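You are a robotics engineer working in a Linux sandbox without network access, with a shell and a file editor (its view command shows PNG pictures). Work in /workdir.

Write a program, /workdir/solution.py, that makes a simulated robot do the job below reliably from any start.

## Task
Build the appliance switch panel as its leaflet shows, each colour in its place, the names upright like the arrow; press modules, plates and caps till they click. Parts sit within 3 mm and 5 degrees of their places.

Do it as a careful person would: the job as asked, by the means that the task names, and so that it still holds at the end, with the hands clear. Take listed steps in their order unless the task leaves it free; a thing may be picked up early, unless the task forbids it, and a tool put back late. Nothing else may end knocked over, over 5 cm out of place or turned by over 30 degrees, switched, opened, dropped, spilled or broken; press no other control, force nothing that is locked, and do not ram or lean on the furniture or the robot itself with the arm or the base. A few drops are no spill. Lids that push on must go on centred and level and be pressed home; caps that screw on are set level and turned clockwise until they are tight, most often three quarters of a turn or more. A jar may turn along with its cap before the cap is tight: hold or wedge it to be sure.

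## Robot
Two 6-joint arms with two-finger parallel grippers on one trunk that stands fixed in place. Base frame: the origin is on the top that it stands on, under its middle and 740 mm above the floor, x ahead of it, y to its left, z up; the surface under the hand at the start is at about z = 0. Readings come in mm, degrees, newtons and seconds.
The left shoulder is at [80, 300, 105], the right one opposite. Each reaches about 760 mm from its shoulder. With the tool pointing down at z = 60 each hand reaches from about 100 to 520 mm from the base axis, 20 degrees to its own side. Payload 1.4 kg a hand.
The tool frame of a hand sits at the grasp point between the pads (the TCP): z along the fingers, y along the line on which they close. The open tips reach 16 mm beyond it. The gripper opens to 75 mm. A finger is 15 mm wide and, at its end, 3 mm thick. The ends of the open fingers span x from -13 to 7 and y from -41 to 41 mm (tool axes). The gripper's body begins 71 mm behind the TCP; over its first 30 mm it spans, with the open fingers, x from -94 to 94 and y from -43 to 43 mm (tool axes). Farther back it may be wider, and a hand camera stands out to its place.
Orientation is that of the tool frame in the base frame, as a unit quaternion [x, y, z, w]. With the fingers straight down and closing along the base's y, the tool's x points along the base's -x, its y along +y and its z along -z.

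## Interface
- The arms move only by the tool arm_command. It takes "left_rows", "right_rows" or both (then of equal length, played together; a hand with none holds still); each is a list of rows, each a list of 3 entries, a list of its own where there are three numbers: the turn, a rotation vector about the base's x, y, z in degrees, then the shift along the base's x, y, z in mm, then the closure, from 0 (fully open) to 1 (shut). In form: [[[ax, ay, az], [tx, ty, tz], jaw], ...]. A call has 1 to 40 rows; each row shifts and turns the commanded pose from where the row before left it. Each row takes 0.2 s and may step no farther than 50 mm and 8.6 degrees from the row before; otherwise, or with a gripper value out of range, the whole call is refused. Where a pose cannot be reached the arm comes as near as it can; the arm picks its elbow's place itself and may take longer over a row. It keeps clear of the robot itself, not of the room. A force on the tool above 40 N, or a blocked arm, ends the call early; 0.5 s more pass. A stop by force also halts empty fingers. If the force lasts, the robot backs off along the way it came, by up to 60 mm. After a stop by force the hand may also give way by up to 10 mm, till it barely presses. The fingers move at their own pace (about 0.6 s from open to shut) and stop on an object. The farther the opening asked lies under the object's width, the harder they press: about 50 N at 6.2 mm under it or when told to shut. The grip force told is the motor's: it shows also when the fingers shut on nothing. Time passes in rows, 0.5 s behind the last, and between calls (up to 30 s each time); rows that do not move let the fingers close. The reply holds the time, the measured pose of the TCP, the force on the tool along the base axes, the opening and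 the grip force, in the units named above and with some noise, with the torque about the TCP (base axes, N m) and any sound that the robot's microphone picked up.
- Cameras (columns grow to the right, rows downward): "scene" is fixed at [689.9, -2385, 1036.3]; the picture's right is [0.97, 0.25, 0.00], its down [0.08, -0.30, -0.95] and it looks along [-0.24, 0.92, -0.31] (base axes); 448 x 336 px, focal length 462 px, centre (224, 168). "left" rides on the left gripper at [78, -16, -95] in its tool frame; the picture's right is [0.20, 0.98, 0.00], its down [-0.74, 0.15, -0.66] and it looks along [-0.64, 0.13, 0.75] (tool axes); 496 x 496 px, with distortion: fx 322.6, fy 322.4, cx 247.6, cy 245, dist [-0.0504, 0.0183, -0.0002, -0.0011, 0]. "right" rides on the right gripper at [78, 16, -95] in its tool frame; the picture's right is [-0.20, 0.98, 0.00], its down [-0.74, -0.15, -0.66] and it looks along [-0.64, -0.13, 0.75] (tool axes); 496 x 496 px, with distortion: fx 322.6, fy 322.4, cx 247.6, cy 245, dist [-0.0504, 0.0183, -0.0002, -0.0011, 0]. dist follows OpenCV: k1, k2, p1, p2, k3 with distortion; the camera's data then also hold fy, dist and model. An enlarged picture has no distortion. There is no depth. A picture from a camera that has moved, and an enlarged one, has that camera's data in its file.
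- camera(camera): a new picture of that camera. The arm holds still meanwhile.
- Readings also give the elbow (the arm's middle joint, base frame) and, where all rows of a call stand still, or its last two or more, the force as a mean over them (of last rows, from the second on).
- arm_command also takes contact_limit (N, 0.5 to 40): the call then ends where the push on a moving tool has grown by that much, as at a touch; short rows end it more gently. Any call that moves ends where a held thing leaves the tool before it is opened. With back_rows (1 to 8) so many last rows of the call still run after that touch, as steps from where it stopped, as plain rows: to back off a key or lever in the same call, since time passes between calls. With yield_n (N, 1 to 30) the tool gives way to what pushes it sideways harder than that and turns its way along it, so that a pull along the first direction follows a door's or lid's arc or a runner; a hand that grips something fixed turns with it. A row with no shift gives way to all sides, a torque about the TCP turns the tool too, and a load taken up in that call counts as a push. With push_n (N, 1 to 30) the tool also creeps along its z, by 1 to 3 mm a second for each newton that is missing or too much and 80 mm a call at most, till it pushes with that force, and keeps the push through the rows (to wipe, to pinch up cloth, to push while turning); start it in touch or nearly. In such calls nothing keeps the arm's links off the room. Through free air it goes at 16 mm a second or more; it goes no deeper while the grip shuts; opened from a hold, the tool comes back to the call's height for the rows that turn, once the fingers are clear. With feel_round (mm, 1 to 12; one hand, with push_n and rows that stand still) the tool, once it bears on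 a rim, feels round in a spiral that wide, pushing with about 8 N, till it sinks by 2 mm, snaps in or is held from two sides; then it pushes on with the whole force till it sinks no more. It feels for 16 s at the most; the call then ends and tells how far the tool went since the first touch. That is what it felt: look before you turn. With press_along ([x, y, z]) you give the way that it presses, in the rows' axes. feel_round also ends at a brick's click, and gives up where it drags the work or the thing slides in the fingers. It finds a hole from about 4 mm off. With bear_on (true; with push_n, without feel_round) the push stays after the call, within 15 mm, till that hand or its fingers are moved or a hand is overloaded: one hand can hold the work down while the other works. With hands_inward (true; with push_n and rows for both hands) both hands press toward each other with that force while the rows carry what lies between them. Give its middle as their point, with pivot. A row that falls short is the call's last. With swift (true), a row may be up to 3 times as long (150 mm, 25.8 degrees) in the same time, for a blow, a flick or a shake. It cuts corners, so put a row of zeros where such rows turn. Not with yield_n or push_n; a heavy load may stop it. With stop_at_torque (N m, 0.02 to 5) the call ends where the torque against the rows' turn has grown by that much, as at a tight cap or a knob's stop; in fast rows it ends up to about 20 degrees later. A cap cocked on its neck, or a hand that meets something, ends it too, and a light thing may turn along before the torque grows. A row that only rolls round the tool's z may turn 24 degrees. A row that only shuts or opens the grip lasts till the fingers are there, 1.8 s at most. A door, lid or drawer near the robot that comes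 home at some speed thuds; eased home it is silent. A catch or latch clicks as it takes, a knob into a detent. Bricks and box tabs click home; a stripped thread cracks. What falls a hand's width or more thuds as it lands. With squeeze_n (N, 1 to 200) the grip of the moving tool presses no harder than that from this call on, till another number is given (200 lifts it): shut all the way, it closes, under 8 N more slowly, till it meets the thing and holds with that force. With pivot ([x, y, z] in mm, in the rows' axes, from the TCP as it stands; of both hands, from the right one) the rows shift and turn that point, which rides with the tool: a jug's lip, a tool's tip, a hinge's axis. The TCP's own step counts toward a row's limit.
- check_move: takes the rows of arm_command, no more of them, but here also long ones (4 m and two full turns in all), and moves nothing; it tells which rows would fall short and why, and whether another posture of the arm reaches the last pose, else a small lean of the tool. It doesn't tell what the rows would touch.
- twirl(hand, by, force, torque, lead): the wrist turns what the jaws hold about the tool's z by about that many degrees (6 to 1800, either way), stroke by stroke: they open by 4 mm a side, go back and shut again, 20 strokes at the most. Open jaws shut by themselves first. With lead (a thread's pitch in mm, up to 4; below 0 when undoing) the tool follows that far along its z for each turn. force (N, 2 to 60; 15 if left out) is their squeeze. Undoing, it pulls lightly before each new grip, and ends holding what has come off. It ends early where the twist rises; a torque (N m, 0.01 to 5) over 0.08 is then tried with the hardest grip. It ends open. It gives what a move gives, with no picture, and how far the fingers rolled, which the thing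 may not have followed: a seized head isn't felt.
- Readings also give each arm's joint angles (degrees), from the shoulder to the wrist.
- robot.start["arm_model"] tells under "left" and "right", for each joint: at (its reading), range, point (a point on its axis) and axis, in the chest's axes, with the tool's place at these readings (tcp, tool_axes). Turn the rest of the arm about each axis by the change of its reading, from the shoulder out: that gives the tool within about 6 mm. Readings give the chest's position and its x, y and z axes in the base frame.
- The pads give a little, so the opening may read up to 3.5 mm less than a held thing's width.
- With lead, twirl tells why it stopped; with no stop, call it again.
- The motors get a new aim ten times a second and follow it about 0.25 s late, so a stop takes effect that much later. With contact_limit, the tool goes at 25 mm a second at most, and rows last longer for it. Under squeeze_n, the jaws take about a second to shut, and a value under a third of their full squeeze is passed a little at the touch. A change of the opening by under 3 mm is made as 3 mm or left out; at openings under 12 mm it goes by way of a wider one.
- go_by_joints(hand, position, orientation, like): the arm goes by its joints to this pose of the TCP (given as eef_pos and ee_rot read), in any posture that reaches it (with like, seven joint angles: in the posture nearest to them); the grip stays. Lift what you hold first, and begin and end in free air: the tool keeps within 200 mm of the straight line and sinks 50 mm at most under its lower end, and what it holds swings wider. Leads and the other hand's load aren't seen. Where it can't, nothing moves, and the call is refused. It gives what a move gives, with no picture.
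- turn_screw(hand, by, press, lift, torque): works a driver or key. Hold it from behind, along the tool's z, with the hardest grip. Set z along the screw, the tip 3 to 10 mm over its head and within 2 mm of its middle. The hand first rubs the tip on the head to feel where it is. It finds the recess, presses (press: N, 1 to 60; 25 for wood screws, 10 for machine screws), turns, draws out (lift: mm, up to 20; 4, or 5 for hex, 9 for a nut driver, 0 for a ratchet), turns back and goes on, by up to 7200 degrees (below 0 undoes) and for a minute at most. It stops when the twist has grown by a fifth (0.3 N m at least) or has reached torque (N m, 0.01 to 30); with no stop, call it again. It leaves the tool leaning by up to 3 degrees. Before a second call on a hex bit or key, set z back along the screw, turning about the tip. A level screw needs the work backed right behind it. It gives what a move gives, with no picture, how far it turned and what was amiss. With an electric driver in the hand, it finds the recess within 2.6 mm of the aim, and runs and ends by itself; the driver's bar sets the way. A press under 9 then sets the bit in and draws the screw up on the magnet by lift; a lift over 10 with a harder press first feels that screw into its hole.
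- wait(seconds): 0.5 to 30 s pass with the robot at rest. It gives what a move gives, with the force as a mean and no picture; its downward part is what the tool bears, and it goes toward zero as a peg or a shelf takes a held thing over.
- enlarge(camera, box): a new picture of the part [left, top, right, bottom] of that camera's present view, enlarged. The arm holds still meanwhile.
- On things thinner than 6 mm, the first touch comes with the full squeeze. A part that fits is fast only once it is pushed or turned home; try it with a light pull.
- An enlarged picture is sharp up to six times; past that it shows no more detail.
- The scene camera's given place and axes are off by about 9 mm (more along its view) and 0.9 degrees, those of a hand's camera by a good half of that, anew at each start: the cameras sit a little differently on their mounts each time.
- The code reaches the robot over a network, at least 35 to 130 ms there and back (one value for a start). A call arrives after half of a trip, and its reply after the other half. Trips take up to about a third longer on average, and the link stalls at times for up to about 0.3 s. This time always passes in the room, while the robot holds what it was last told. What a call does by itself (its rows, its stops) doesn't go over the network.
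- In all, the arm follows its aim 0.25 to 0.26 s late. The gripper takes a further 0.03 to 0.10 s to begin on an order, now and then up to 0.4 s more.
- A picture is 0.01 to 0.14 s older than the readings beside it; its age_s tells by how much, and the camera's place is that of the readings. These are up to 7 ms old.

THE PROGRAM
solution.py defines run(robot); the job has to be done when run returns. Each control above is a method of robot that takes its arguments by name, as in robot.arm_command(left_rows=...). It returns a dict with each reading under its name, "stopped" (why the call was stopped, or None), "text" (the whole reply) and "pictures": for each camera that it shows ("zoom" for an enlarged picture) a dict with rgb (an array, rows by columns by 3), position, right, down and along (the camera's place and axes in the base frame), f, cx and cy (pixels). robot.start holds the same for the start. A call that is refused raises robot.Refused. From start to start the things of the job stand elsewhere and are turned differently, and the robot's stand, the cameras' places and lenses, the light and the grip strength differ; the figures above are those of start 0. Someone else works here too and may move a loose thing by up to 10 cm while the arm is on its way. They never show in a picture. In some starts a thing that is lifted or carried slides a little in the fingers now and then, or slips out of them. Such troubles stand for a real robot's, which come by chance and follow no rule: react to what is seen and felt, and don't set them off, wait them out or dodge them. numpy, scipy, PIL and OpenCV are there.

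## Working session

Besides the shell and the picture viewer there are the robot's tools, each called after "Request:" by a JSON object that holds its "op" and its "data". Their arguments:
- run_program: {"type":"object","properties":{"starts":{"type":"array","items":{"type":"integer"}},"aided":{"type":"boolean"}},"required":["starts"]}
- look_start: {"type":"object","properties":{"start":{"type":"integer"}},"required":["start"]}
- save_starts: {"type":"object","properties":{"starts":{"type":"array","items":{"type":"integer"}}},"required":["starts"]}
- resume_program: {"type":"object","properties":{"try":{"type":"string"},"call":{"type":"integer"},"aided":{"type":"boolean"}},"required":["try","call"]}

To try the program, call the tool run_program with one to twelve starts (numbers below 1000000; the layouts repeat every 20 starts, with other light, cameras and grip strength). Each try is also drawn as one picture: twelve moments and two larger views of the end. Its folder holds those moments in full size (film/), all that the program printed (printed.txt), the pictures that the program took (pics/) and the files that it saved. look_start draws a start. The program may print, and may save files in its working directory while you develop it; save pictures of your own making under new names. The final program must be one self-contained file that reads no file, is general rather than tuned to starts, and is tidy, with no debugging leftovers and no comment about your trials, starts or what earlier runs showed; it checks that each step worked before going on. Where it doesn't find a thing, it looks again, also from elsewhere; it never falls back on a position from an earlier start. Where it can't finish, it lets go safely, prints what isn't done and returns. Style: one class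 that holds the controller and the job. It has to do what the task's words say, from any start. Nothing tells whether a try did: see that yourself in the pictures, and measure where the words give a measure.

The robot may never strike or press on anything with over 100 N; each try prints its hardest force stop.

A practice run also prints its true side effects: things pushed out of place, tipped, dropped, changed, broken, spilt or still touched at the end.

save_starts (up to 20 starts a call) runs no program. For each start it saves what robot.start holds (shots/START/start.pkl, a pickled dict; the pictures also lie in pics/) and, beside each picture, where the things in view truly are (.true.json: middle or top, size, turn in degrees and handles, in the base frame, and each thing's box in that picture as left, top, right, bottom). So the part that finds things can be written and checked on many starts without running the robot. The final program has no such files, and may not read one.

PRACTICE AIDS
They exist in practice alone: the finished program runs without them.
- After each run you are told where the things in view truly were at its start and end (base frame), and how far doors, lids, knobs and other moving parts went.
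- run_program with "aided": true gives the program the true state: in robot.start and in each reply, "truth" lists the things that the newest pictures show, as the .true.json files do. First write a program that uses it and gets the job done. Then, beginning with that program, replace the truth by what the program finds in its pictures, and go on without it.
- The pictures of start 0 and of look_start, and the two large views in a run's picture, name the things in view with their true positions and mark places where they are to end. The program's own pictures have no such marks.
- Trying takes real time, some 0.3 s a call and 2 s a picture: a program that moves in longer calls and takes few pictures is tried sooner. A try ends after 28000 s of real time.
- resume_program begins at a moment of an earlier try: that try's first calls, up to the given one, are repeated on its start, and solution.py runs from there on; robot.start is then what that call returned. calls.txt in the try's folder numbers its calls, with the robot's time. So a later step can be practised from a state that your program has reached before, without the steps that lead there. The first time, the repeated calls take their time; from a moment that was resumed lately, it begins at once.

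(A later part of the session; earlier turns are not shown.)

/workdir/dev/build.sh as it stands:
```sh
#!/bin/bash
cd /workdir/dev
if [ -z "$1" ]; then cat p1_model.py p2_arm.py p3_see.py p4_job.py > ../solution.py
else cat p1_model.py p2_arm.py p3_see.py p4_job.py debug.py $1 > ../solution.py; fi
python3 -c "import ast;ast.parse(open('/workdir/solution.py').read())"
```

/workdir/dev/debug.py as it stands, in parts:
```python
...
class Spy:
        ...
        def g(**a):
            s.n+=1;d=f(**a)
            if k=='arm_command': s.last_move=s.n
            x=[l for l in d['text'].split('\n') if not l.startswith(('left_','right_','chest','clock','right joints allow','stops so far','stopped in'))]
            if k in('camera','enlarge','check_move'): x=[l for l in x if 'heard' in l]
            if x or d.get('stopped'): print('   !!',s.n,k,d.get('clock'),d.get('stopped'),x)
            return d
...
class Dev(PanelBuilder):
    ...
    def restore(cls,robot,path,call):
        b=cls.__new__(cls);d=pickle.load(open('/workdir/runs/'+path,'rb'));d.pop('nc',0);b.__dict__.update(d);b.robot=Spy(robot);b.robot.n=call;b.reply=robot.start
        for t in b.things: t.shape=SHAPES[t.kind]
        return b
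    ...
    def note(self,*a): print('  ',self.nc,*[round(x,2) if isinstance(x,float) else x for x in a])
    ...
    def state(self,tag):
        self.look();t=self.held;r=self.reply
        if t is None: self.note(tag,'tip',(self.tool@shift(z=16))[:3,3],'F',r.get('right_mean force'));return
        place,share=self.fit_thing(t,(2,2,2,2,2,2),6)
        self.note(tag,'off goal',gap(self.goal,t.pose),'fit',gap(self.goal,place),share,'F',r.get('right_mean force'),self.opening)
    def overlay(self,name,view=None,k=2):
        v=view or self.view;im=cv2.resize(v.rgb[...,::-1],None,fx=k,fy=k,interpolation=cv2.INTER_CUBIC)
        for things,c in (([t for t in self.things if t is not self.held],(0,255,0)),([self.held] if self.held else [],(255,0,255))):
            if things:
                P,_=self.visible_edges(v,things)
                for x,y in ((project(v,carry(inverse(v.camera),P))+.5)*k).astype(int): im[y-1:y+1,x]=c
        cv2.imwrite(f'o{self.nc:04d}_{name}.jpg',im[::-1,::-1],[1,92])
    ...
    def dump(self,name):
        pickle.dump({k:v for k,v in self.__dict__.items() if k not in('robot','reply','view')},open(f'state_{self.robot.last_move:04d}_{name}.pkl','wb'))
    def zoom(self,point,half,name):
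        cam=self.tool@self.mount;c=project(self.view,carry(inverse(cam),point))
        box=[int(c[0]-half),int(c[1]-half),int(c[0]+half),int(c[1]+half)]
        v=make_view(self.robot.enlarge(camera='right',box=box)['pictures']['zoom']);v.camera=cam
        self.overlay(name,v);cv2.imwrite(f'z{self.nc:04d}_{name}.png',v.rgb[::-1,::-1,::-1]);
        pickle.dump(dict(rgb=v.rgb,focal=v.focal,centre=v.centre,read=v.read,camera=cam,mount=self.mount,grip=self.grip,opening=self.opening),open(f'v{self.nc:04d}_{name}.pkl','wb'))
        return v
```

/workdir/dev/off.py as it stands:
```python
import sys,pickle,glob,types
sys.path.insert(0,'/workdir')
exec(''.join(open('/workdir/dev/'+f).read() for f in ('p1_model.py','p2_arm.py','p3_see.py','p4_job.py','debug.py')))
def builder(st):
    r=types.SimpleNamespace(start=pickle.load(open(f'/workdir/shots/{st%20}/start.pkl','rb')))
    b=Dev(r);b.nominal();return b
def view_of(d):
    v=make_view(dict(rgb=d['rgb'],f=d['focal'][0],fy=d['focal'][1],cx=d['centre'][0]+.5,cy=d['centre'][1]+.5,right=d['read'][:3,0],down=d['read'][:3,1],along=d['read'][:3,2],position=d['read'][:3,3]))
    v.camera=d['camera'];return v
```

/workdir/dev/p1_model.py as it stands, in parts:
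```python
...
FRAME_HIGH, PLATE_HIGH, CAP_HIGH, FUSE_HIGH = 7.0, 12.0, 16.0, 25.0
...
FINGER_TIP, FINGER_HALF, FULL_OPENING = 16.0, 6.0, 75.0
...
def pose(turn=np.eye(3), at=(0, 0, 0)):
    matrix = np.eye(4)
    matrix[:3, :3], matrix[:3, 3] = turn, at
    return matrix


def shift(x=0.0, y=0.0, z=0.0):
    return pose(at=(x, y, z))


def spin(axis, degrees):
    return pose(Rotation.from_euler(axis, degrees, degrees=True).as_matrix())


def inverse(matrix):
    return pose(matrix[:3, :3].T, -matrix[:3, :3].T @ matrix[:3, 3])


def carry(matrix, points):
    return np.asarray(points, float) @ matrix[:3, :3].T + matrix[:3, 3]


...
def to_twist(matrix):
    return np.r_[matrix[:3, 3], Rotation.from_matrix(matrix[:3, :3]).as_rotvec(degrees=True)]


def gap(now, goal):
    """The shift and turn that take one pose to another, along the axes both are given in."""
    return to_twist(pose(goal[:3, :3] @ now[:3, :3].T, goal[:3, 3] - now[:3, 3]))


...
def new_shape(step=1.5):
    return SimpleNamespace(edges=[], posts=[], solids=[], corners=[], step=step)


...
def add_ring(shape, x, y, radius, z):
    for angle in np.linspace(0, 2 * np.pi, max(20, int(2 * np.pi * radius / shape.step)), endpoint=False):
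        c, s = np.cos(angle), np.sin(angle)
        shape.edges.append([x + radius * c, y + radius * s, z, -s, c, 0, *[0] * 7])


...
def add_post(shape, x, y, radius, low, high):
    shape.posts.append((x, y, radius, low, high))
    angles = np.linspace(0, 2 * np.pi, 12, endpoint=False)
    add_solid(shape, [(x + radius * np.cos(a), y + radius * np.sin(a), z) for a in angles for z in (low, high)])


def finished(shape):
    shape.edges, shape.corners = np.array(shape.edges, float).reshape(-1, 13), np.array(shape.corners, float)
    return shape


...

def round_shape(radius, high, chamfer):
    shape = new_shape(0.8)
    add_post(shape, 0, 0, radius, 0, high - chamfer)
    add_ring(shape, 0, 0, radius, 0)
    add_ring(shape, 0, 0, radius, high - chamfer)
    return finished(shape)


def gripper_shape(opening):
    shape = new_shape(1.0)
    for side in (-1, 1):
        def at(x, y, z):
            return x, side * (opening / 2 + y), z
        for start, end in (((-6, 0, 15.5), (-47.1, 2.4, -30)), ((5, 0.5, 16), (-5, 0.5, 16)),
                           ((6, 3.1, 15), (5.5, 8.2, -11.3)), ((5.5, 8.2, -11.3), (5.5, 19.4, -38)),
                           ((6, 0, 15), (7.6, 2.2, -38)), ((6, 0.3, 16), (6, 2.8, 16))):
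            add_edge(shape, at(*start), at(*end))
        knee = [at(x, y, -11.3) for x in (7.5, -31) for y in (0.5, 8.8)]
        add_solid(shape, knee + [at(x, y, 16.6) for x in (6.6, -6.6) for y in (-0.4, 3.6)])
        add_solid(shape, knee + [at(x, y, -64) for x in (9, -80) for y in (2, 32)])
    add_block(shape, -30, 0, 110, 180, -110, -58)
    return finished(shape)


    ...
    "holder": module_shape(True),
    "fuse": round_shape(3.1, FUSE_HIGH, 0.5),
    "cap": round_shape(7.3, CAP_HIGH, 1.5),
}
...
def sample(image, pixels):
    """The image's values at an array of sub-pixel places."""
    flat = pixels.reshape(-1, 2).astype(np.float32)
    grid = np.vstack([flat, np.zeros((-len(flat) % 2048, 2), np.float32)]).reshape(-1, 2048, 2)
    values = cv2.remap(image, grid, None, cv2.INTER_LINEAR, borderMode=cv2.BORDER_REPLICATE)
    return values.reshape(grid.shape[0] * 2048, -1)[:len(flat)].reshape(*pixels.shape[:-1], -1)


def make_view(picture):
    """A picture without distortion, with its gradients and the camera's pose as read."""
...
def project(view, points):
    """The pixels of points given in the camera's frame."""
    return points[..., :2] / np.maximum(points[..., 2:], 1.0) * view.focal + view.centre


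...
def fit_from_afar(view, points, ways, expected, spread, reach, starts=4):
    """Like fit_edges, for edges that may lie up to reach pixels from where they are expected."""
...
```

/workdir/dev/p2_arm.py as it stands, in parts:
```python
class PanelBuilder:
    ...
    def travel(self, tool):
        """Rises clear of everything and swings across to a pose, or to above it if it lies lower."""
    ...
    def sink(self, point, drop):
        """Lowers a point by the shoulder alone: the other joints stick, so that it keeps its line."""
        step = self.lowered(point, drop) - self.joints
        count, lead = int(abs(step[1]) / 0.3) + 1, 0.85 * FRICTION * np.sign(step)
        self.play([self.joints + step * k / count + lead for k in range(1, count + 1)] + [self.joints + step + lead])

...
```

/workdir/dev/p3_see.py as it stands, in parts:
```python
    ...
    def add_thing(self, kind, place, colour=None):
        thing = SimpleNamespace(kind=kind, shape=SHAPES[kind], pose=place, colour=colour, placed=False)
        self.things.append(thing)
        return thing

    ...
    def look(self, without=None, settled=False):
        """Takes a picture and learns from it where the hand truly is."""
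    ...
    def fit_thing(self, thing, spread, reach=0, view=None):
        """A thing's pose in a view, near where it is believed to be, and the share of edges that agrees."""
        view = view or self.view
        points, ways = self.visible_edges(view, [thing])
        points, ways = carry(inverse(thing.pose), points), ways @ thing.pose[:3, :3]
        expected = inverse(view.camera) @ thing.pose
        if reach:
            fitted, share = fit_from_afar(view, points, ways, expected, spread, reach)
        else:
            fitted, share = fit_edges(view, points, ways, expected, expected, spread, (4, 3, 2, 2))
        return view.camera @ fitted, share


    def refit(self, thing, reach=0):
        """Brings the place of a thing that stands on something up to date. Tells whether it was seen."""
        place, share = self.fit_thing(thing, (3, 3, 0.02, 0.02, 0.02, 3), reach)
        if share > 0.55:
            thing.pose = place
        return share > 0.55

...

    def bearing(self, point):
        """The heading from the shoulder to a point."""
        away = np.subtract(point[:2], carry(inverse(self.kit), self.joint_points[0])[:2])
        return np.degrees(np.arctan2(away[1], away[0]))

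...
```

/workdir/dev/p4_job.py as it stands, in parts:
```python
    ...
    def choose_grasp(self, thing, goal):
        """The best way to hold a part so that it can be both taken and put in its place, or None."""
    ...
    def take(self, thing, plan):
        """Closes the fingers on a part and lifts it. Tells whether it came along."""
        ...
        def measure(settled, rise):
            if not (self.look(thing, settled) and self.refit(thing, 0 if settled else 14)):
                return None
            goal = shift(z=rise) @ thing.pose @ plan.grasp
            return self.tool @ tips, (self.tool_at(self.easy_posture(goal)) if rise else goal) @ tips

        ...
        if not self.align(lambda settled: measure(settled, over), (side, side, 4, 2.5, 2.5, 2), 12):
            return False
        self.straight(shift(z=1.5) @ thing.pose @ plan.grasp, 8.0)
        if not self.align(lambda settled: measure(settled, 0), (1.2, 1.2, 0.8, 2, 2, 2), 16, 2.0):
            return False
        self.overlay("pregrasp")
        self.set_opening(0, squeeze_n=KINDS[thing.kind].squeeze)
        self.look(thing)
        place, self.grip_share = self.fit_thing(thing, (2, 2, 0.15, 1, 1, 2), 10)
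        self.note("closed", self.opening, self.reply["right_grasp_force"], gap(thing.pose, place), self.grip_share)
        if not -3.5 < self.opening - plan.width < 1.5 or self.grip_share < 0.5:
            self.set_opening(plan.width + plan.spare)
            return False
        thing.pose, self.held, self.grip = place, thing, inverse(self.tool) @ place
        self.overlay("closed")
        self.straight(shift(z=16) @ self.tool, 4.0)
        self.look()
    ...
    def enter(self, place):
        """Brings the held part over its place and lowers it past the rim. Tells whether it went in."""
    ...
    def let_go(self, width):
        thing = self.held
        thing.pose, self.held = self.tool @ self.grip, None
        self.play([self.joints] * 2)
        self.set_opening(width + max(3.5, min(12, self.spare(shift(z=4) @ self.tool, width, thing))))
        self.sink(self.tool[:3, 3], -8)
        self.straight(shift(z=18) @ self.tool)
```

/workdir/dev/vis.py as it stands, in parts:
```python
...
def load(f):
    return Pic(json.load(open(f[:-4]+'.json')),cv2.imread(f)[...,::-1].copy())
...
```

View /tmp/m.png

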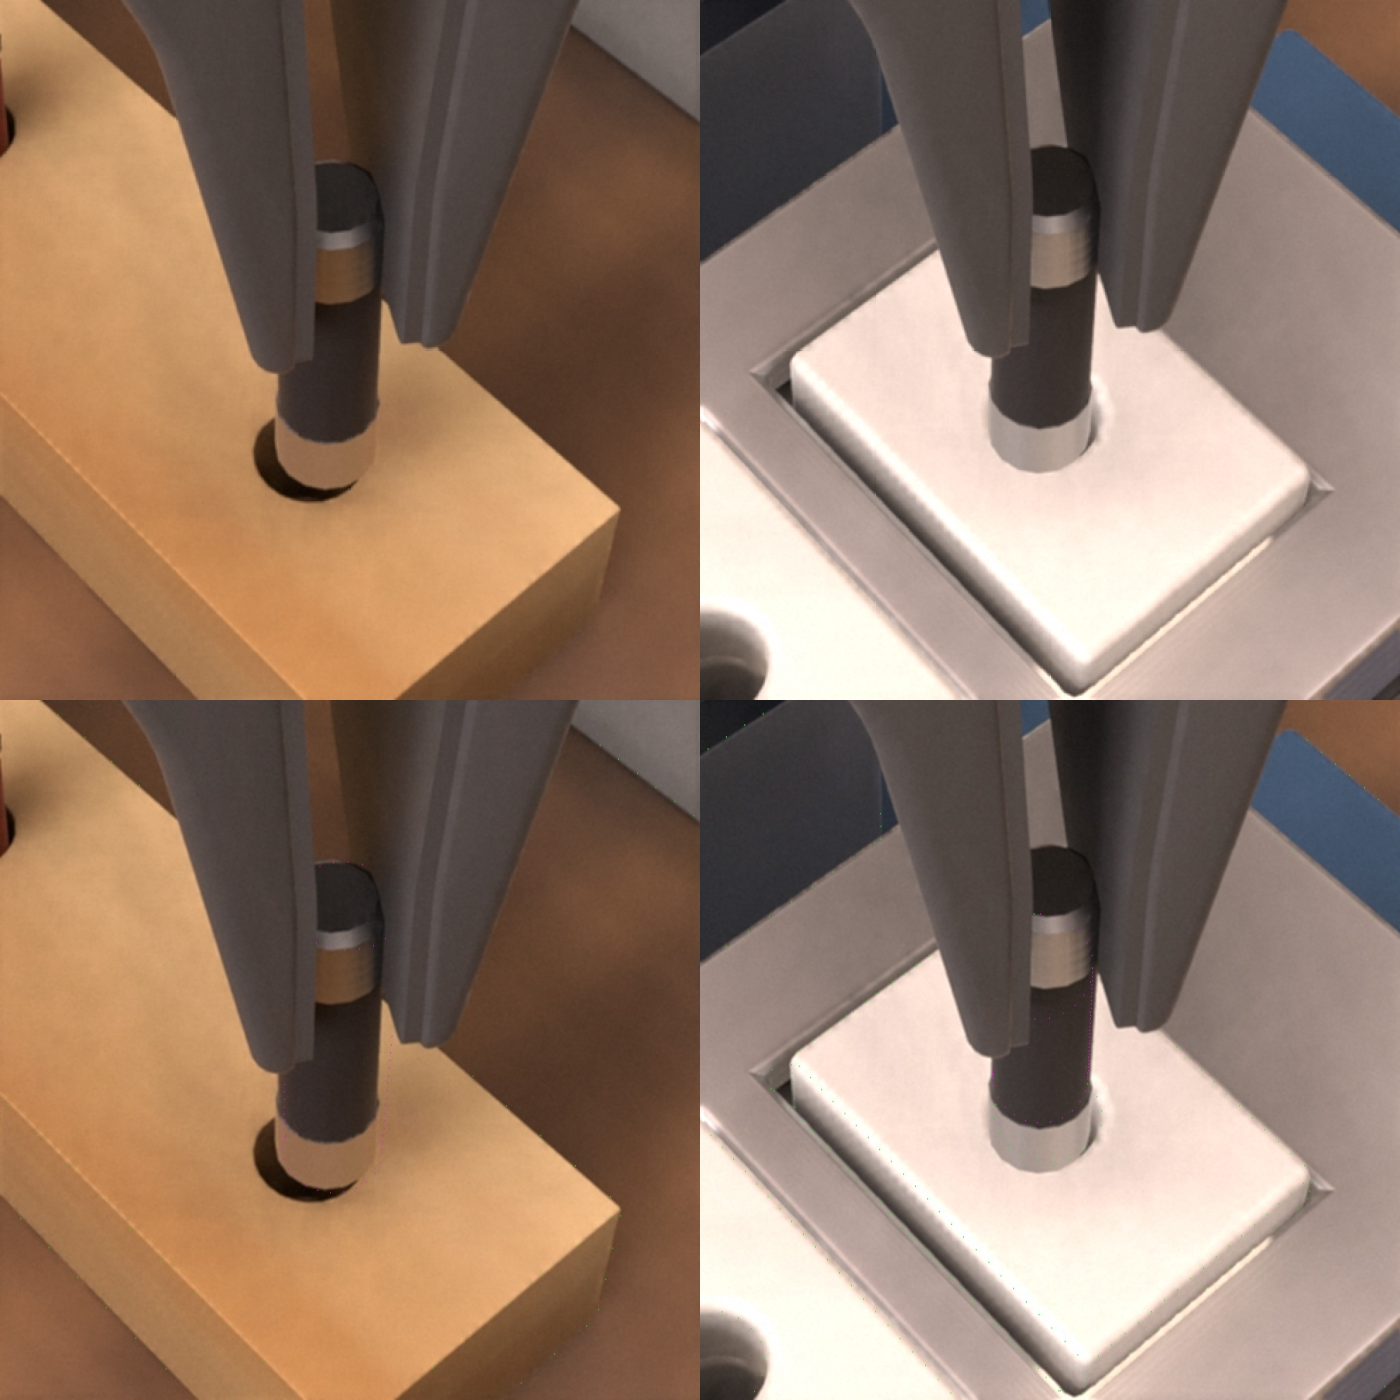

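```bash
cd /workdir/dev && cat > g1.py <<'E'
from off import *
from scipy.optimize import least_squares
ims=[]
for n in ('v0650_air','v0749_sunk'):
    d=pickle.load(open(f'../runs/017_start14/{n}.pkl','rb'));v=view_of(d);print(v.focal,v.centre,d['opening'],to_twist(d['mount']))
    M=d['mount'];eye=M[:3,3]
    # profile along the front generatrix of a cylinder on the tool axis
    a=np.arctan2(eye[1],eye[0])
    for r in (3.1,):
        z=np.arange(5,40,.05);P=np.c_[np.full_like(z,r*np.cos(a)-.3),np.full_like(z,r*np.sin(a)+.5),z]
        px=project(v,carry(inverse(M),P));val=sample(v.smooth,px).mean(1);g=np.gradient(val)
        from scipy.signal import find_peaks
        k,_=find_peaks(np.abs(g),height=.6,distance=8);print([(round(z[i],2),round(float(g[i]),1)) for i in k])
    side=np.array([-np.sin(a),np.cos(a),0])
    for z in (12,20,24,27,31,33):
        y=np.arange(-5,5,.02);P=np.array([-.3,0,z])+y[:,None]*side
        val=sample(v.smooth,project(v,carry(inverse(M),P)));g=np.linalg.norm(np.gradient(val,axis=0),axis=1)
        k,_=find_peaks(g,height=.4,distance=8);print(z,[(round(y[i],2),round(float(g[i]),1)) for i in k])
E
python3 g1.py
```

```text
[1771.1 1771.1] [316.8 418.4] 5.1 [ 84.02  22.27 -97.65 -29.54 -36.41  96.71]
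[(np.float64(8.25), 7.7), (np.float64(9.85), -3.4), (np.float64(14.7), -7.0), (np.float64(15.9), 0.6), (np.float64(16.3), 0.6), (np.float64(28.6), 6.0), (np.float64(33.7), -10.3), (np.float64(34.5), 0.8), (np.float64(35.35), 9.7), (np.float64(35.85), 0.7)]
12 [(np.float64(-4.32), 1.6), (np.float64(-3.88), 1.4), (np.float64(-3.56), 1.3), (np.float64(-3.22), 1.0), (np.float64(-2.86), 4.3), (np.float64(-2.68), 1.0), (np.float64(-2.52), 0.7), (np.float64(-2.14), 1.8), (np.float64(-1.96), 1.7), (np.float64(-1.8), 1.6), (np.float64(-1.6), 1.4), (np.float64(-1.36), 1.3), (np.float64(-0.96), 3.2), (np.float64(-0.78), 2.3), (np.float64(-0.62), 0.8), (np.float64(-0.4), 0.5), (np.float64(0.14), 0.6), (np.float64(0.94), 5.4), (np.float64(1.12), 1.9), (np.float64(1.5), 0.4), (np.float64(2.04), 2.6), (np.float64(2.36), 1.6), (np.float64(2.62), 0.5), (np.float64(2.78), 0.4), (np.float64(2.94), 0.4), (np.float64(4.02), 0.5)]
20 [(np.float64(-4.72), 0.4), (np.float64(-4.38), 1.7), (np.float64(-4.08), 0.5), (np.float64(-3.92), 1.3), (np.float64(-3.54), 12.5), (np.float64(-3.18), 0.5), (np.float64(-2.92), 16.7), (np.float64(-2.76), 5.2), (np.float64(-2.58), 0.7), (np.float64(-2.42), 0.6), (np.float64(-2.12), 0.7), (np.float64(-0.36), 0.6), (np.float64(0.3), 0.5), (np.float64(0.76), 1.3), (np.float64(0.92), 7.3), (np.float64(1.84), 0.5), (np.float64(2.02), 1.6), (np.float64(2.26), 1.3), (np.float64(3.0), 0.6), (np.float64(4.74), 0.5)]
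24 [(np.float64(-4.78), 0.4), (np.float64(-3.7), 0.5), (np.float64(-2.9), 14.1), (np.float64(-2.74), 2.4), (np.float64(-2.58), 0.8), (np.float64(-2.42), 0.5), (np.float64(-2.16), 0.5), (np.float64(-0.4), 0.4), (np.float64(0.04), 0.6), (np.float64(0.96), 3.4), (np.float64(2.04), 1.0), (np.float64(2.44), 0.4), (np.float64(2.64), 0.4), (np.float64(3.24), 0.7), (np.float64(3.48), 0.6), (np.float64(3.98), 0.9), (np.float64(4.22), 0.7), (np.float64(4.38), 0.9), (np.float64(4.56), 3.1), (np.float64(4.72), 11.9), (np.float64(4.92), 3.3)]
27 [(np.float64(-3.54), 0.6), (np.float64(-3.14), 4.5), (np.float64(-2.94), 10.4), (np.float64(-2.76), 2.0), (np.float64(-2.46), 0.8), (np.float64(-2.08), 0.5), (np.float64(0.3), 0.5), (np.float64(2.16), 0.5), (np.float64(2.42), 0.9), (np.float64(2.66), 1.2), (np.float64(2.84), 4.3), (np.float64(3.04), 11.5), (np.float64(3.28), 0.6), (np.float64(3.86), 0.5)]
31 [(np.float64(-4.4), 0.4), (np.float64(-4.06), 0.4), (np.float64(-3.12), 1.6), (np.float64(-2.94), 3.9), (np.float64(-2.78), 5.6), (np.float64(-2.58), 4.0), (np.float64(-2.4), 1.2), (np.float64(-2.24), 0.6), (np.float64(-0.24), 0.4), (np.float64(1.58), 0.4), (np.float64(2.18), 0.6), (np.float64(2.36), 1.0), (np.float64(2.54), 3.2), (np.float64(2.72), 4.6), (np.float64(2.9), 5.0), (np.float64(3.14), 1.8), (np.float64(3.32), 4.6), (np.float64(3.54), 0.8), (np.float64(4.36), 0.5), (np.float64(4.66), 0.9), (np.float64(4.84), 0.4)]
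33 [(np.float64(-4.42), 0.6), (np.float64(-3.1), 1.6), (np.float64(-1.96), 0.7), (np.float64(-1.78), 2.6), (np.float64(-1.54), 3.6), (np.float64(-1.34), 4.2), (np.float64(-1.14), 2.3), (np.float64(-0.98), 0.6), (np.float64(-0.56), 0.6), (np.float64(-0.26), 0.5), (np.float64(0.22), 0.4), (np.float64(0.66), 0.6), (np.float64(0.9), 1.2), (np.float64(1.18), 1.0), (np.float64(1.36), 2.8), (np.float64(1.62), 4.7), (np.float64(1.84), 1.8), (np.float64(2.0), 0.5), (np.float64(2.52), 0.7), (np.float64(2.88), 1.1), (np.float64(3.12), 12.3), (np.float64(3.32), 3.4), (np.float64(4.0), 2.7), (np.float64(4.22), 9.8), (np.float64(4.38), 6.0), (np.float64(4.7), 1.0)]
[1771.1 1771.1] [305.7 429.5] 5.1 [ 84.02  22.27 -97.65 -29.54 -36.41  96.71]
[(np.float64(8.25), 11.9), (np.float64(9.75), -1.1), (np.float64(14.2), 0.9), (np.float64(14.75), -11.9), (np.float64(16.45), 0.6), (np.float64(28.75), 10.2), (np.float64(33.75), 8.4)]
12 [(np.float64(-4.9), 0.6), (np.float64(-4.34), 0.5), (np.float64(-3.88), 1.1), (np.float64(-3.7), 0.8), (np.float64(-3.54), 1.4), (np.float64(-3.38), 0.9), (np.float64(-3.16), 0.5), (np.float64(-3.0), 1.0), (np.float64(-2.82), 4.7), (np.float64(-2.46), 1.2), (np.float64(-2.3), 2.4), (np.float64(-2.08), 0.7), (np.float64(-1.88), 1.7), (np.float64(-1.56), 2.4), (np.float64(-1.32), 1.5), (np.float64(-1.0), 4.1), (np.float64(-0.68), 0.9), (np.float64(-0.52), 0.4), (np.float64(-0.16), 0.9), (np.float64(0.38), 0.5), (np.float64(0.78), 1.4), (np.float64(0.96), 5.7), (np.float64(1.9), 0.4), (np.float64(2.16), 1.4), (np.float64(2.4), 1.2), (np.float64(3.18), 0.5), (np.float64(3.4), 0.9), (np.float64(4.42), 0.4)]
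20 [(np.float64(-4.4), 1.1), (np.float64(-4.08), 0.5), (np.float64(-3.92), 0.8), (np.float64(-3.76), 1.9), (np.float64(-3.58), 23.3), (np.float64(-3.4), 8.6), (np.float64(-3.02), 7.2), (np.float64(-2.84), 26.3), (np.float64(-2.66), 4.8), (np.float64(-2.5), 0.8), (np.float64(-2.24), 0.5), (np.float64(-1.68), 0.5), (np.float64(0.3), 0.6), (np.float64(0.56), 0.5), (np.float64(0.96), 5.0), (np.float64(1.12), 0.9), (np.float64(2.1), 1.0), (np.float64(2.38), 0.6), (np.float64(3.78), 0.4), (np.float64(4.1), 0.6), (np.float64(4.34), 0.6), (np.float64(4.74), 1.0)]
24 [(np.float64(-4.5), 0.6), (np.float64(-4.0), 0.4), (np.float64(-3.68), 0.5), (np.float64(-3.38), 1.0), (np.float64(-3.02), 8.7), (np.float64(-2.86), 22.5), (np.float64(-2.64), 4.2), (np.float64(-2.38), 0.7), (np.float64(-2.22), 0.9), (np.float64(0.92), 2.6), (np.float64(1.78), 0.4), (np.float64(1.98), 0.7), (np.float64(3.72), 0.5), (np.float64(4.08), 1.0), (np.float64(4.26), 1.4), (np.float64(4.56), 6.3), (np.float64(4.76), 19.5)]
27 [(np.float64(-4.32), 0.5), (np.float64(-3.82), 0.4), (np.float64(-3.54), 0.6), (np.float64(-3.04), 4.4), (np.float64(-2.84), 22.8), (np.float64(-2.6), 2.2), (np.float64(-2.28), 0.7), (np.float64(-1.38), 0.4), (np.float64(-0.38), 0.4), (np.float64(0.98), 0.6), (np.float64(2.5), 0.8), (np.float64(2.68), 1.2), (np.float64(2.84), 1.5), (np.float64(3.12), 20.0), (np.float64(3.38), 1.2), (np.float64(3.64), 1.0), (np.float64(4.5), 0.5)]
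31 [(np.float64(-4.7), 0.6), (np.float64(-4.48), 2.0), (np.float64(-4.32), 1.3), (np.float64(-3.98), 0.6), (np.float64(-3.82), 2.4), (np.float64(-3.62), 4.6), (np.float64(-3.44), 4.0), (np.float64(-3.26), 1.8), (np.float64(-2.94), 4.4), (np.float64(-2.68), 11.0), (np.float64(-2.5), 2.9), (np.float64(-2.22), 0.6), (np.float64(-2.04), 0.4), (np.float64(-1.88), 0.5), (np.float64(0.74), 0.4), (np.float64(1.84), 0.5), (np.float64(2.44), 0.8), (np.float64(2.62), 1.1), (np.float64(2.8), 3.2), (np.float64(3.0), 10.8), (np.float64(3.18), 8.0), (np.float64(3.36), 6.3), (np.float64(3.54), 2.2), (np.float64(3.72), 1.6), (np.float64(4.02), 0.4), (np.float64(4.94), 0.5)]
33 [(np.float64(-4.72), 0.6), (np.float64(-4.52), 1.3), (np.float64(-4.32), 0.5), (np.float64(-3.9), 3.3), (np.float64(-3.7), 5.5), (np.float64(-3.5), 6.9), (np.float64(-3.08), 8.0), (np.float64(-2.8), 1.7), (np.float64(-2.58), 0.8), (np.float64(-2.1), 1.3), (np.float64(-1.68), 4.2), (np.float64(-1.52), 7.9), (np.float64(-1.34), 6.5), (np.float64(-1.12), 2.6), (np.float64(-0.88), 0.4), (np.float64(-0.64), 0.5), (np.float64(0.94), 0.4), (np.float64(1.12), 0.6), (np.float64(1.3), 1.1), (np.float64(1.46), 3.1), (np.float64(1.7), 7.1), (np.float64(1.92), 5.5), (np.float64(2.1), 1.6), (np.float64(2.52), 0.5), (np.float64(3.06), 1.9), (np.float64(3.26), 4.0), (np.float64(3.66), 2.8), (np.float64(3.88), 0.6), (np.float64(4.92), 0.8)]
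```

```bash
cd /workdir && python3 - <<'E'
s=open('dev/p1_model.py').read()
old=s[s.index('def round_shape('):s.index('def gripper_shape(')]
new='''def fuse_shape():
    shape = new_shape(0.5)
    add_post(shape, 0, 0, 2.98, 5.5, 19.5)
    for low, high in ((0.5, 5.5), (19.5, FUSE_HIGH - 0.6)):
        add_post(shape, 0, 0, 3.12, low, high)
        add_ring(shape, 0, 0, 3.12, low)
        add_ring(shape, 0, 0, 3.12, high)
    add_ring(shape, 0, 0, 2.5, FUSE_HIGH)
    shape.corners.append((0, 0, 0))
    return finished(shape)


def cap_shape():
    shape = new_shape(0.8)
    add_post(shape, 0, 0, 7.3, 0, CAP_HIGH - 1.5)
    add_ring(shape, 0, 0, 7.3, 0)
    add_ring(shape, 0, 0, 7.3, CAP_HIGH - 1.5)
    return finished(shape)


'''
s=s.replace(old,new).replace('round_shape(3.1, FUSE_HIGH, 0.5)','fuse_shape()').replace('round_shape(7.3, CAP_HIGH, 1.5)','cap_shape()')
open('dev/p1_model.py','w').write(s)
E
cd dev && cat > g2.py <<'E'
from off import *
b=builder(14)
for n in ('v0650_air','v0749_sunk'):
    d=pickle.load(open(f'../runs/017_start14/{n}.pkl','rb'));v=view_of(d);b.mount=d['mount'];b.reply=dict(b.reply,right_gripper_width=d['opening'])
    tool=v.camera@inverse(b.mount);b.things=[];t=b.add_thing('fuse',tool@shift(z=34.15)@spin('y',180));b.held=t
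    for spread in ((2,2,.1,3,3,3),(2,2,2,3,3,3),(2,.1,2,.2,3,3)):
        for sw in (0,10,-20):
            t.pose=tool@shift(z=14)@spin('y',sw)@shift(z=20.15)@spin('y',180)
            p,s=b.fit_thing(t,spread,12,v);print(spread,sw,to_twist(inverse(tool)@p@spin('y',180)),round(s,2))
    t.pose=tool@shift(z=34.15)@spin('y',180);t.pose=b.fit_thing(t,(2,2,.1,3,3,3),12,v)[0]
    b.robot.n=int(n[1:5]);b.overlay('x',v)
E
python3 g2.py; python3 -c "
import cv2,numpy as np
cv2.imwrite('/tmp/m.png',np.hstack([cv2.imread(f'o{n}_x.jpg')[150:800,300:700] for n in ('0650','0749')]))"; rm o0*_x.jpg
```

```text
(2, 2, 0.1, 3, 3, 3) 0 [-0.13  0.02 34.15  0.21  0.2   0.  ] 0.9
(2, 2, 0.1, 3, 3, 3) 10 [ 0.36  0.14 34.41 -1.15  5.34  0.08] 0.58
(2, 2, 0.1, 3, 3, 3) -20 [ -6.58  -1.78  33.05   4.23 -16.83   0.51] 0.6
(2, 2, 2, 3, 3, 3) 0 [-0.09  0.03 34.07  0.23  0.16  0.  ] 0.9
(2, 2, 2, 3, 3, 3) 10 [ 1.6   0.44 33.1  -1.73  8.8   0.13] 0.55
(2, 2, 2, 3, 3, 3) -20 [ -6.54  -1.77  32.98   4.24 -16.84   0.51] 0.6
(2, 0.1, 2, 0.2, 3, 3) 0 [-0.27  0.   34.37  0.02  0.3   0.  ] 0.9
(2, 0.1, 2, 0.2, 3, 3) 10 [ 0.42  0.02 34.13 -0.01  4.46  0.03] 0.62
(2, 0.1, 2, 0.2, 3, 3) -20 [ -5.19  -0.03  31.24  -0.01 -17.63  -0.1 ] 0.27
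(2, 2, 0.1, 3, 3, 3) 0 [-0.14  0.19 34.15 -0.13  0.21  0.  ] 0.89
(2, 2, 0.1, 3, 3, 3) 10 [ 4.53  1.19 33.68 -2.06 12.6   0.18] 0.51
(2, 2, 0.1, 3, 3, 3) -20 [ -6.78  -1.7   32.99   3.94 -17.34   0.52] 0.56
(2, 2, 2, 3, 3, 3) 0 [ 0.02  0.23 33.88 -0.07  0.09  0.  ] 0.89
(2, 2, 2, 3, 3, 3) 10 [ 4.66  1.25 33.47 -2.15 12.5   0.19] 0.5
(2, 2, 2, 3, 3, 3) -20 [ -6.67  -1.67  32.79   3.97 -17.42   0.52] 0.56
(2, 0.1, 2, 0.2, 3, 3) 0 [-0.54  0.03 34.82 -0.    0.5  -0.  ] 0.86
(2, 0.1, 2, 0.2, 3, 3) 10 [ 0.01  0.03 34.89  0.    4.65  0.02] 0.61
(2, 0.1, 2, 0.2, 3, 3) -20 [ -4.09  -0.02  33.17  -0.02 -17.62  -0.04] 0.26
```

View /tmp/m.png

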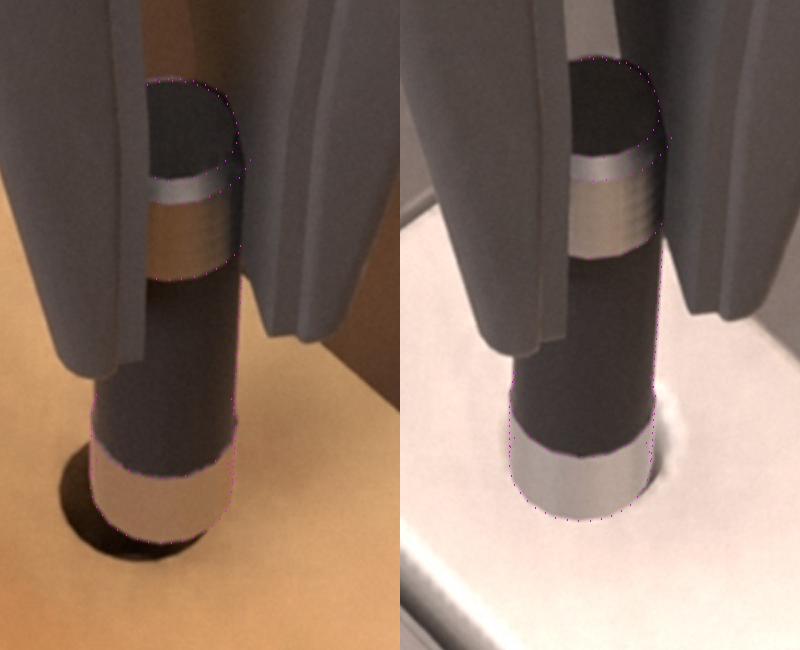

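```bash
cd /workdir && grep -n "HOLDER" runs/015_start14/printed.txt; awk '/HOLDER/{c++} c>=3' runs/015_start14/printed.txt | head -52 | cut -c1-200
```

```text
121:HOLDER None 293
142:HOLDER None 346
164:HOLDER None 397
186:HOLDER None 444
HOLDER None 397
  plan [ -0.    0.  -40.1   0.    0.    0. ] 42.0 16 0.592581033706665
      align True 1 [-0.11  1.84  0.39  1.03  0.25 -0.1 ] 0.78
      align True 1 [-0.44  0.03  0.18  1.    0.31 -0.19] 0.76
   410 closed 41.0 44.2 [ 0.09  0.08  0.01 -0.27 -0.29 -0.  ] 0.69
   412 held [-0.08 -0.21 -0.2  -0.21  1.13 -0.21] 0.78 0.69 41.0
   415 held [-0.14 -0.12 -0.21 -0.1   1.2  -0.05] 0.74 0.69 41.0
   417 held [-0.42 -0.06  0.22 -0.2   1.21 -0.26] 0.74 0.69 41.0
      align True 1 [ 0.26  0.42 -0.43 -0.06  0.03  0.22] 0.76
      align True 1 [ 0.18  0.2  -0.43 -0.08  0.06  0.48] 0.76
   423 held [-0.23 -0.25 -0.29 -0.24  1.45 -0.27] 0.77 0.69 41.0
   425 sunk off goal [-0.17 -0.46 16.15 -0.72  0.92 -0.53] fit [-0.73 -0.41 16.1  -0.52  2.54 -1.03] 0.75 F None 41.0
   427 down off goal [-0.15 -0.42 14.34  0.28 -0.39 -0.5 ] fit [-0.62 -0.4  14.22  0.44  1.19 -0.94] 0.75 F None 41.0
   429 press 6 off goal [-0.13 -0.41 14.32  0.27 -0.43 -0.51] fit [-0.66 -0.39 14.2   0.42  1.21 -0.92] 0.75 F [-1.38, 0.58, 4.47] 41.0
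   431 press 10 off goal [-0.15 -0.47 10.54  0.   -0.05 -0.51] fit [-0.71 -0.47 10.29  0.06  1.8  -0.81] 0.77 F [-0.41, 0.49, 5.25] 41.0
   433 press 14 off goal [-0.15 -0.46  7.55 -0.27  0.21 -0.51] fit [-0.67 -0.48  7.29 -0.17  2.01 -0.72] 0.76 F [-0.34, 0.24, 9.79] 41.0
   435 press 18 off goal [-0.12 -0.51  3.87 -0.45  0.29 -0.56] fit [-0.43 -0.5   3.68 -0.26  1.77 -1.01] 0.75 F [0.22, 0.18, 14.18] 41.0
   !! 436 522.0 None ['heard: snap']
   437 press 22 off goal [-0.16 -0.63  0.74 -0.62  0.43 -0.51] fit [-0.27 -0.76  0.38 -0.58  1.87 -0.69] 0.76 F [-1.0, 0.25, 17.24] 41.0
   439 press 22 off goal [-0.16 -0.63  0.71 -0.62  0.45 -0.51] fit [-0.3  -0.73  0.39 -0.55  1.88 -0.57] 0.76 F [-1.38, 0.14, 19.45] 41.0
   444 final loose [-0.75 -0.4   1.23 -0.37  1.26 -0.15] 0.73
   444 final True [ 0.38 -0.35  0.    0.   -0.    0.1 ]
HOLDER None 444
  plan [ -0.   -0.  -47.8  -0.    0.  -90. ] 20.6 16 0.5342104434967041
      align True 1 [ 0.02  1.27 -0.43  0.58  0.26  0.27] 0.86
      align True 1 [-0.1  -0.23 -0.4   0.74  0.75  0.59] 0.82
   457 closed 19.9 44.7 [ 0.05 -0.31  0.01 -0.3  -0.   -0.47] 0.69
   459 held [-0.21 -0.38  1.55  0.66 -0.43 -0.36] 0.74 0.69 19.9
   462 held [-0.31 -0.22 -0.14 -0.47  0.56  0.12] 0.7 0.74 19.9
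   464 held [-0.37 -0.31  0.23 -0.29  0.5   0.13] 0.73 0.74 19.9
      align True 1 [-0.56  0.08 -1.24 -0.14  0.14 -0.14] 0.77
      align True 1 [ 0.   -0.04  0.36 -0.16  0.08  0.28] 0.77
   470 held [-0.19 -0.26 -0.03 -0.4   0.33 -0.13] 0.74 0.74 19.9
   472 sunk off goal [ 0.15 -0.63 16.42 -1.1   0.62 -0.26] fit [-0.07 -0.45 16.34 -0.91  1.04 -0.05] 0.7 F None 19.9
   474 down off goal [ 0.15 -0.6  11.57  0.39 -0.33 -0.25] fit [-0.1  -0.46 11.52  0.51  0.16 -0.13] 0.74 F None 19.9
   476 press 6 off goal [ 0.14 -0.61 11.54  0.38 -0.33 -0.25] fit [-0.07 -0.43 11.53  0.6   0.08 -0.19] 0.74 F [-0.07, 0.01, 4.55] 19.9
   478 press 10 off goal [ 0.12 -0.6   8.54  0.23 -0.24 -0.25] fit [-0.09 -0.43  8.45  0.36  0.16 -0.08] 0.76 F [-0.11, -0.24, 5.39] 19.9
   480 press 14 off goal [ 0.15 -0.6   7.01  0.19 -0.21 -0.25] fit [-0.08 -0.38  6.84  0.33  0.25 -0.11] 0.77 F [0.65, 0.13, 11.18] 19.9
   482 press 18 off goal [ 0.11 -0.63  1.8   0.09 -0.12 -0.26] fit [-0.08 -0.38  1.7   0.34  0.28  0.01] 0.76 F [0.46, -0.07, 13.31] 19.9
   484 press 22 off goal [-0.06 -0.65  0.59  0.03 -0.05 -0.3 ] fit [-0.17 -0.27  0.43  0.32  0.28  0.1 ] 0.76 F [1.88, 0.66, 20.65] 19.9
   486 press 26 off goal [-0.06 -0.78  0.39  0.02 -0.06 -0.31] fit [-0.17 -0.29  0.25  0.51  0.25  0.15] 0.77 F [1.38, 0.03, 25.24] 19.9
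   488 press 30 off goal [-0.06 -0.88  0.25  0.01 -0.05 -0.33] fit [-0.16 -0.3   0.24  0.71  0.21  0.14] 0.77 F [0.53, 0.11, 27.47] 19.9
   490 press 34 off goal [-0.06 -0.88  0.24  0.02 -0.06 -0.33] fit [-0.18 -0.28  0.26  0.78  0.25  0.13] 0.78 F [0.29, 0.16, 33.0] 19.9
   495 final loose [-0.33 -0.25  0.15  0.69  0.59  0.24] 0.77
   495 final True [-0.04 -0.52  0.    0.    0.    0.13]
PLATE None 495
  plan [  6.76   0.   -20.04   0.   -25.     0.  ] 52.0 16 0.7101767063140869
      align True 2 [-0.21  0.33 -2.61 -0.06  0.46 -0.05] 0.85
      align True 3 [ 0.82  0.53 -0.31  0.08 -0.01 -0.42] 0.78
   514 closed 51.1 44.1 [ 0.14 -0.59  0.06 -0.42 -0.31 -0.  ] 0.82
   516 held [-0.53  0.13  0.35  0.33  0.13  0.14] 0.79 0.82 51.1
   519 held [-0.26  0.05  0.11  0.12  0.09 -0.14] 0.71 0.82 51.1
```

```bash
cd /workdir && python3 - <<'E'
s=open('dev/p3_see.py').read()
old=s[s.index('\n    def refit(self'):s.index('    def bearing(')]
new='''    def close_up(self, thing):
        """An enlarged picture of a thing in the last view, or that view itself if the thing fills much of it."""
        pixels = project(self.view, carry(inverse(self.view.camera) @ thing.pose, thing.shape.corners))
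        low, high = pixels.min(0), pixels.max(0)
        side = int(max((high - low).max() + 40, 90))
        if side > 260:
            return self.view
        left, top = np.clip((low + high - side) / 2, 0, self.view.size - side).astype(int).tolist()
        view = make_view(self.robot.enlarge(camera="right", box=[left, top, left + side, top + side])["pictures"]["zoom"])
        view.camera = self.view.camera
        return view

    def refit(self, thing, reach=0, view=None):
        """Brings the place of a thing that stands on something up to date. Tells whether it was seen."""
        place, share = self.fit_thing(thing, (3, 3, 0.02, 0.02, 0.02, 3), reach, view)
        if share > 0.55:
            thing.pose = place
        return share > 0.55

    def refit_held(self):
        """Finds the held part's pose in the fingers, where it may have slid or swung. Tells whether it was seen."""
        thing, tool, view = self.held, self.tool, self.close_up(self.held)
        place, share = self.fit_thing(thing, (1, 1, 0.3, 2, 2, 2), 8, view)
        if share < self.grip_share - 0.1:
            tips, options = tool @ shift(z=FINGER_TIP - 2), [(place, share + 0.05)]
            for swing in range(-48, 49, 8):
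                thing.pose = tips @ spin("y", swing) @ inverse(tips) @ tool @ self.grip
                options.append(self.fit_thing(thing, (4, 4, 4, 5, 5, 5), 40, view))
            thing.pose = max(options, key=lambda found: found[1])[0]
            place, share = self.fit_thing(thing, (2, 2, 2, 3, 3, 3), 0, view)
        self.note("held", gap(tool @ self.grip, place), share, self.grip_share, self.opening)
        if share > 0.5:
            self.grip, self.grip_share = inverse(tool) @ place, share
        thing.pose = tool @ self.grip
        self.overlay("held", view)
        return share > 0.5

'''
s=s.replace(old,new)
open('dev/p3_see.py','w').write(s)
E
cat > dev/t5.py <<'E'
def run(robot):
    b=Dev.restore(robot,'015_start14/state_0615_placed.pkl',632);b.look()
    h=[t for t in b.things if t.kind=='holder' and t.pose[0,3]>30][0]
    t=[t for t in b.things if t.kind=='fuse' and t.colour=='black'][0];b.goal=shift(42,-40,72)
    plan=b.choose_grasp(t,b.goal);b.take(t,plan)
    print('grip',to_twist(b.grip))
    b.travel(plan.place@inverse(b.grip));b.look();b.refit_held();print('grip',to_twist(b.grip))
    print(to_twist(h.pose));b.refit(h);print(to_twist(h.pose));v=b.close_up(h);print(b.refit(h,0,v),to_twist(h.pose));b.overlay('holder',v)
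    plan.place[:2,3]=h.pose[:2,3];b.goal=plan.place
    ok=b.enter(plan.place);print('entered',ok)
    v=b.zoom(carry(t.pose,(0,0,8)),45,'sunk')
    if ok:
        for k in range(7):
            b.sink(t.pose[:3,3],2.5);b.state('down')
        v=b.zoom(carry(t.pose,(0,0,18)),45,'down')
        b.let_go(6.2);b.look(t);v=b.zoom((42,-40,92),45,'free')
        p,s=b.fit_thing(t,(.3,.3,5,1,1,1),30,v);print(to_twist(p),s);t.pose=p
        t.placed=True;b.dump('placed')
        t=[t for t in b.things if t.kind=='cap'][0];b.goal=shift(*h.pose[:2,3],89)
        plan=b.choose_grasp(t,b.goal);print(b.take(t,plan));b.zoom(carry(t.pose,(0,0,8)),45,'cap')
        b.travel(plan.place@inverse(b.grip));b.look();b.refit_held();b.zoom(carry(t.pose,(0,0,8)),45,'cap');b.dump('cap')
E
dev/build.sh t5.py
```

```text
(no output)
```

Request:
{"op": "resume_program", "data": {"try": "015_start14", "call": 632}}

```text
start 14: the program crashed; ended at 743 s after 16 calls; force stops 0; side effects: none; picture: runs/018_start14/film.png
truly, at the start (base frame, mm): grid frame middle [219.0, -14.0, 24.0], turned -45.0 degrees; grid frame middle [158.0, -75.0, 24.0], turned -45.0 degrees; front plate middle [622.0, -417.0, 26.0], turned -45.0 degrees; front plate middle [561.0, -478.0, 26.0], turned -45.0 degrees; red switch module middle [495.0, -537.0, 31.0], turned -45.0 degrees; fuse holder middle [184.0, -226.0, 31.0], turned -45.0 degrees; yellow switch module middle [410.0, -453.0, 31.0], turned -45.0 degrees; fuse holder middle [141.0, -184.0, 31.0], turned -45.0 degrees; green switch module middle [537.0, -580.0, 31.0], turned -45.0 degrees; fuse holder middle [99.0, -141.0, 31.0], turned -45.0 degrees; blue switch module middle [453.0, -495.0, 31.0], turned -45.0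 degrees; fuse holder middle [57.0, -99.0, 31.0], turned -45.0 degrees; tiled switch panel middle [357.0, -279.0, 42.0], turned -45.0 degrees; switch kit board middle [357.0, -279.0, 13.0], turned -45.0 degrees
truly, at the end (base frame, mm): grid frame middle [329.0, -308.0, 70.0], turned -45.0 degrees; grid frame middle [385.0, -251.0, 70.0], turned -45.0 degrees; front plate middle [329.0, -308.0, 79.0], turned -45.0 degrees; front plate middle [385.0, -251.0, 79.0], turned -45.0 degrees; red switch module middle [355.0, -222.0, 70.0], turned -45.0 degrees; fuse holder middle [358.0, -338.0, 70.0], turned -45.0 degrees; yellow switch module middle [375.0, -242.0, 70.0], turned -45.0 degrees; fuse holder middle [339.0, -318.0, 70.0], turned -45.0 degrees; fuse cap middle [487.0, -380.0, 20.0], turned -45.0 degrees; green switch module middle [395.0, -262.0, 70.0], turned -45.0 degrees; fuse holder middle [318.0, -298.0, 70.0], turned -45.0 degrees; blue switch module middle [415.0, -281.0, 70.0], turned -45.0 degrees; fuse holder middle [299.0, -278.0, 70.0], turned -46.0 degrees; tiled switch panel middle [357.0, -279.0, 42.0], turned -45.0 degrees; switch kit board middle [357.0, -279.0, 13.0], turned -45.0 degrees; switch panel leaflet middle [614.0, -167.0, 133.0], turned -42.0 degrees
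      align True 1 [ 0.77  0.17  0.27  0.11  0.06 -0.25] 0.8
      align False 0 [ 0.9   1.   -3.21 -0.09  0.08 -0.32] 0.82
grip [   4.3    -0.21   20.47    0.25 -144.34   -1.38]
Traceback (most recent call last):
  File "solution.py", line 1096, in run
    b.travel(plan.place@inverse(b.grip));b.look();b.refit_held();print('grip',to_twist(b.grip))
                                                  ~~~~~~~~~~~~^^
  File "solution.py", line 857, in refit_held
    thing, tool, view = self.held, self.tool, self.close_up(self.held)
                                              ~~~~~~~~~~~~~^^^^^^^^^^^
  File "solution.py", line 838, in close_up
    pixels = project(self.view, carry(inverse(self.view.camera) @ thing.pose, thing.shape.corners))
                                                                  ^^^^^^^^^^
AttributeError: 'NoneType' object has no attribute 'pose'
```

```bash
cd /workdir && python3 - <<'E'
s=open('dev/p3_see.py').read()
s=s.replace('''        if reach:
            fitted, share = fit_from_afar(view, points, ways, expected, spread, reach)
''','''        if reach:
            pixels = min(60, round(reach * view.focal[0] / max(expected[2, 3], 50)))
            fitted, share = fit_from_afar(view, points, ways, expected, spread, pixels)
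''')
s=s.replace('"""A thing\'s pose in a view, near where it is believed to be, and the share of edges that agrees."""','"""A thing\'s pose in a view, within reach of where it is believed to be, and the share of edges that agrees."""')
s=s.replace('''        place, share = self.fit_thing(thing, (3, 3, 0.02, 0.02, 0.02, 3), reach, view)
''','''        view = view or (self.close_up(thing) if thing.kind in ("fuse", "cap") else self.view)
        place, share = self.fit_thing(thing, (3, 3, 0.02, 0.02, 0.02, 3), reach, view)
        self.note("refit", thing.kind, gap(thing.pose, place), share)
''')
s=s.replace("(1, 1, 0.3, 2, 2, 2), 8, view)","(1, 1, 0.3, 2, 2, 2), 2, view)").replace("(4, 4, 4, 5, 5, 5), 40, view)","(4, 4, 4, 5, 5, 5), 8, view)")
open('dev/p3_see.py','w').write(s)
s=open('dev/p4_job.py').read()
s=s.replace("if not (self.look(thing, settled) and self.refit(thing, 0 if settled else 14)):","if not (self.look(thing, settled) and (settled or self.refit(thing, 6))):")
s=s.replace("self.fit_thing(thing, (2, 2, 0.15, 1, 1, 2), 10)","self.fit_thing(thing, (2, 2, 0.15, 1, 1, 2), 4, self.close_up(thing))")
open('dev/p4_job.py','w').write(s)
s=open('dev/debug.py').read()
s=s.replace("self.fit_thing(t,(2,2,2,2,2,2),6)","self.fit_thing(t,(2,2,2,2,2,2),3)")
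open('dev/debug.py','w').write(s)
E
sed -i 's/(.3,.3,5,1,1,1),30,v/(.3,.3,5,1,1,1),5,v/' dev/t5.py; dev/build.sh t5.py
```

```text
(no output)
```

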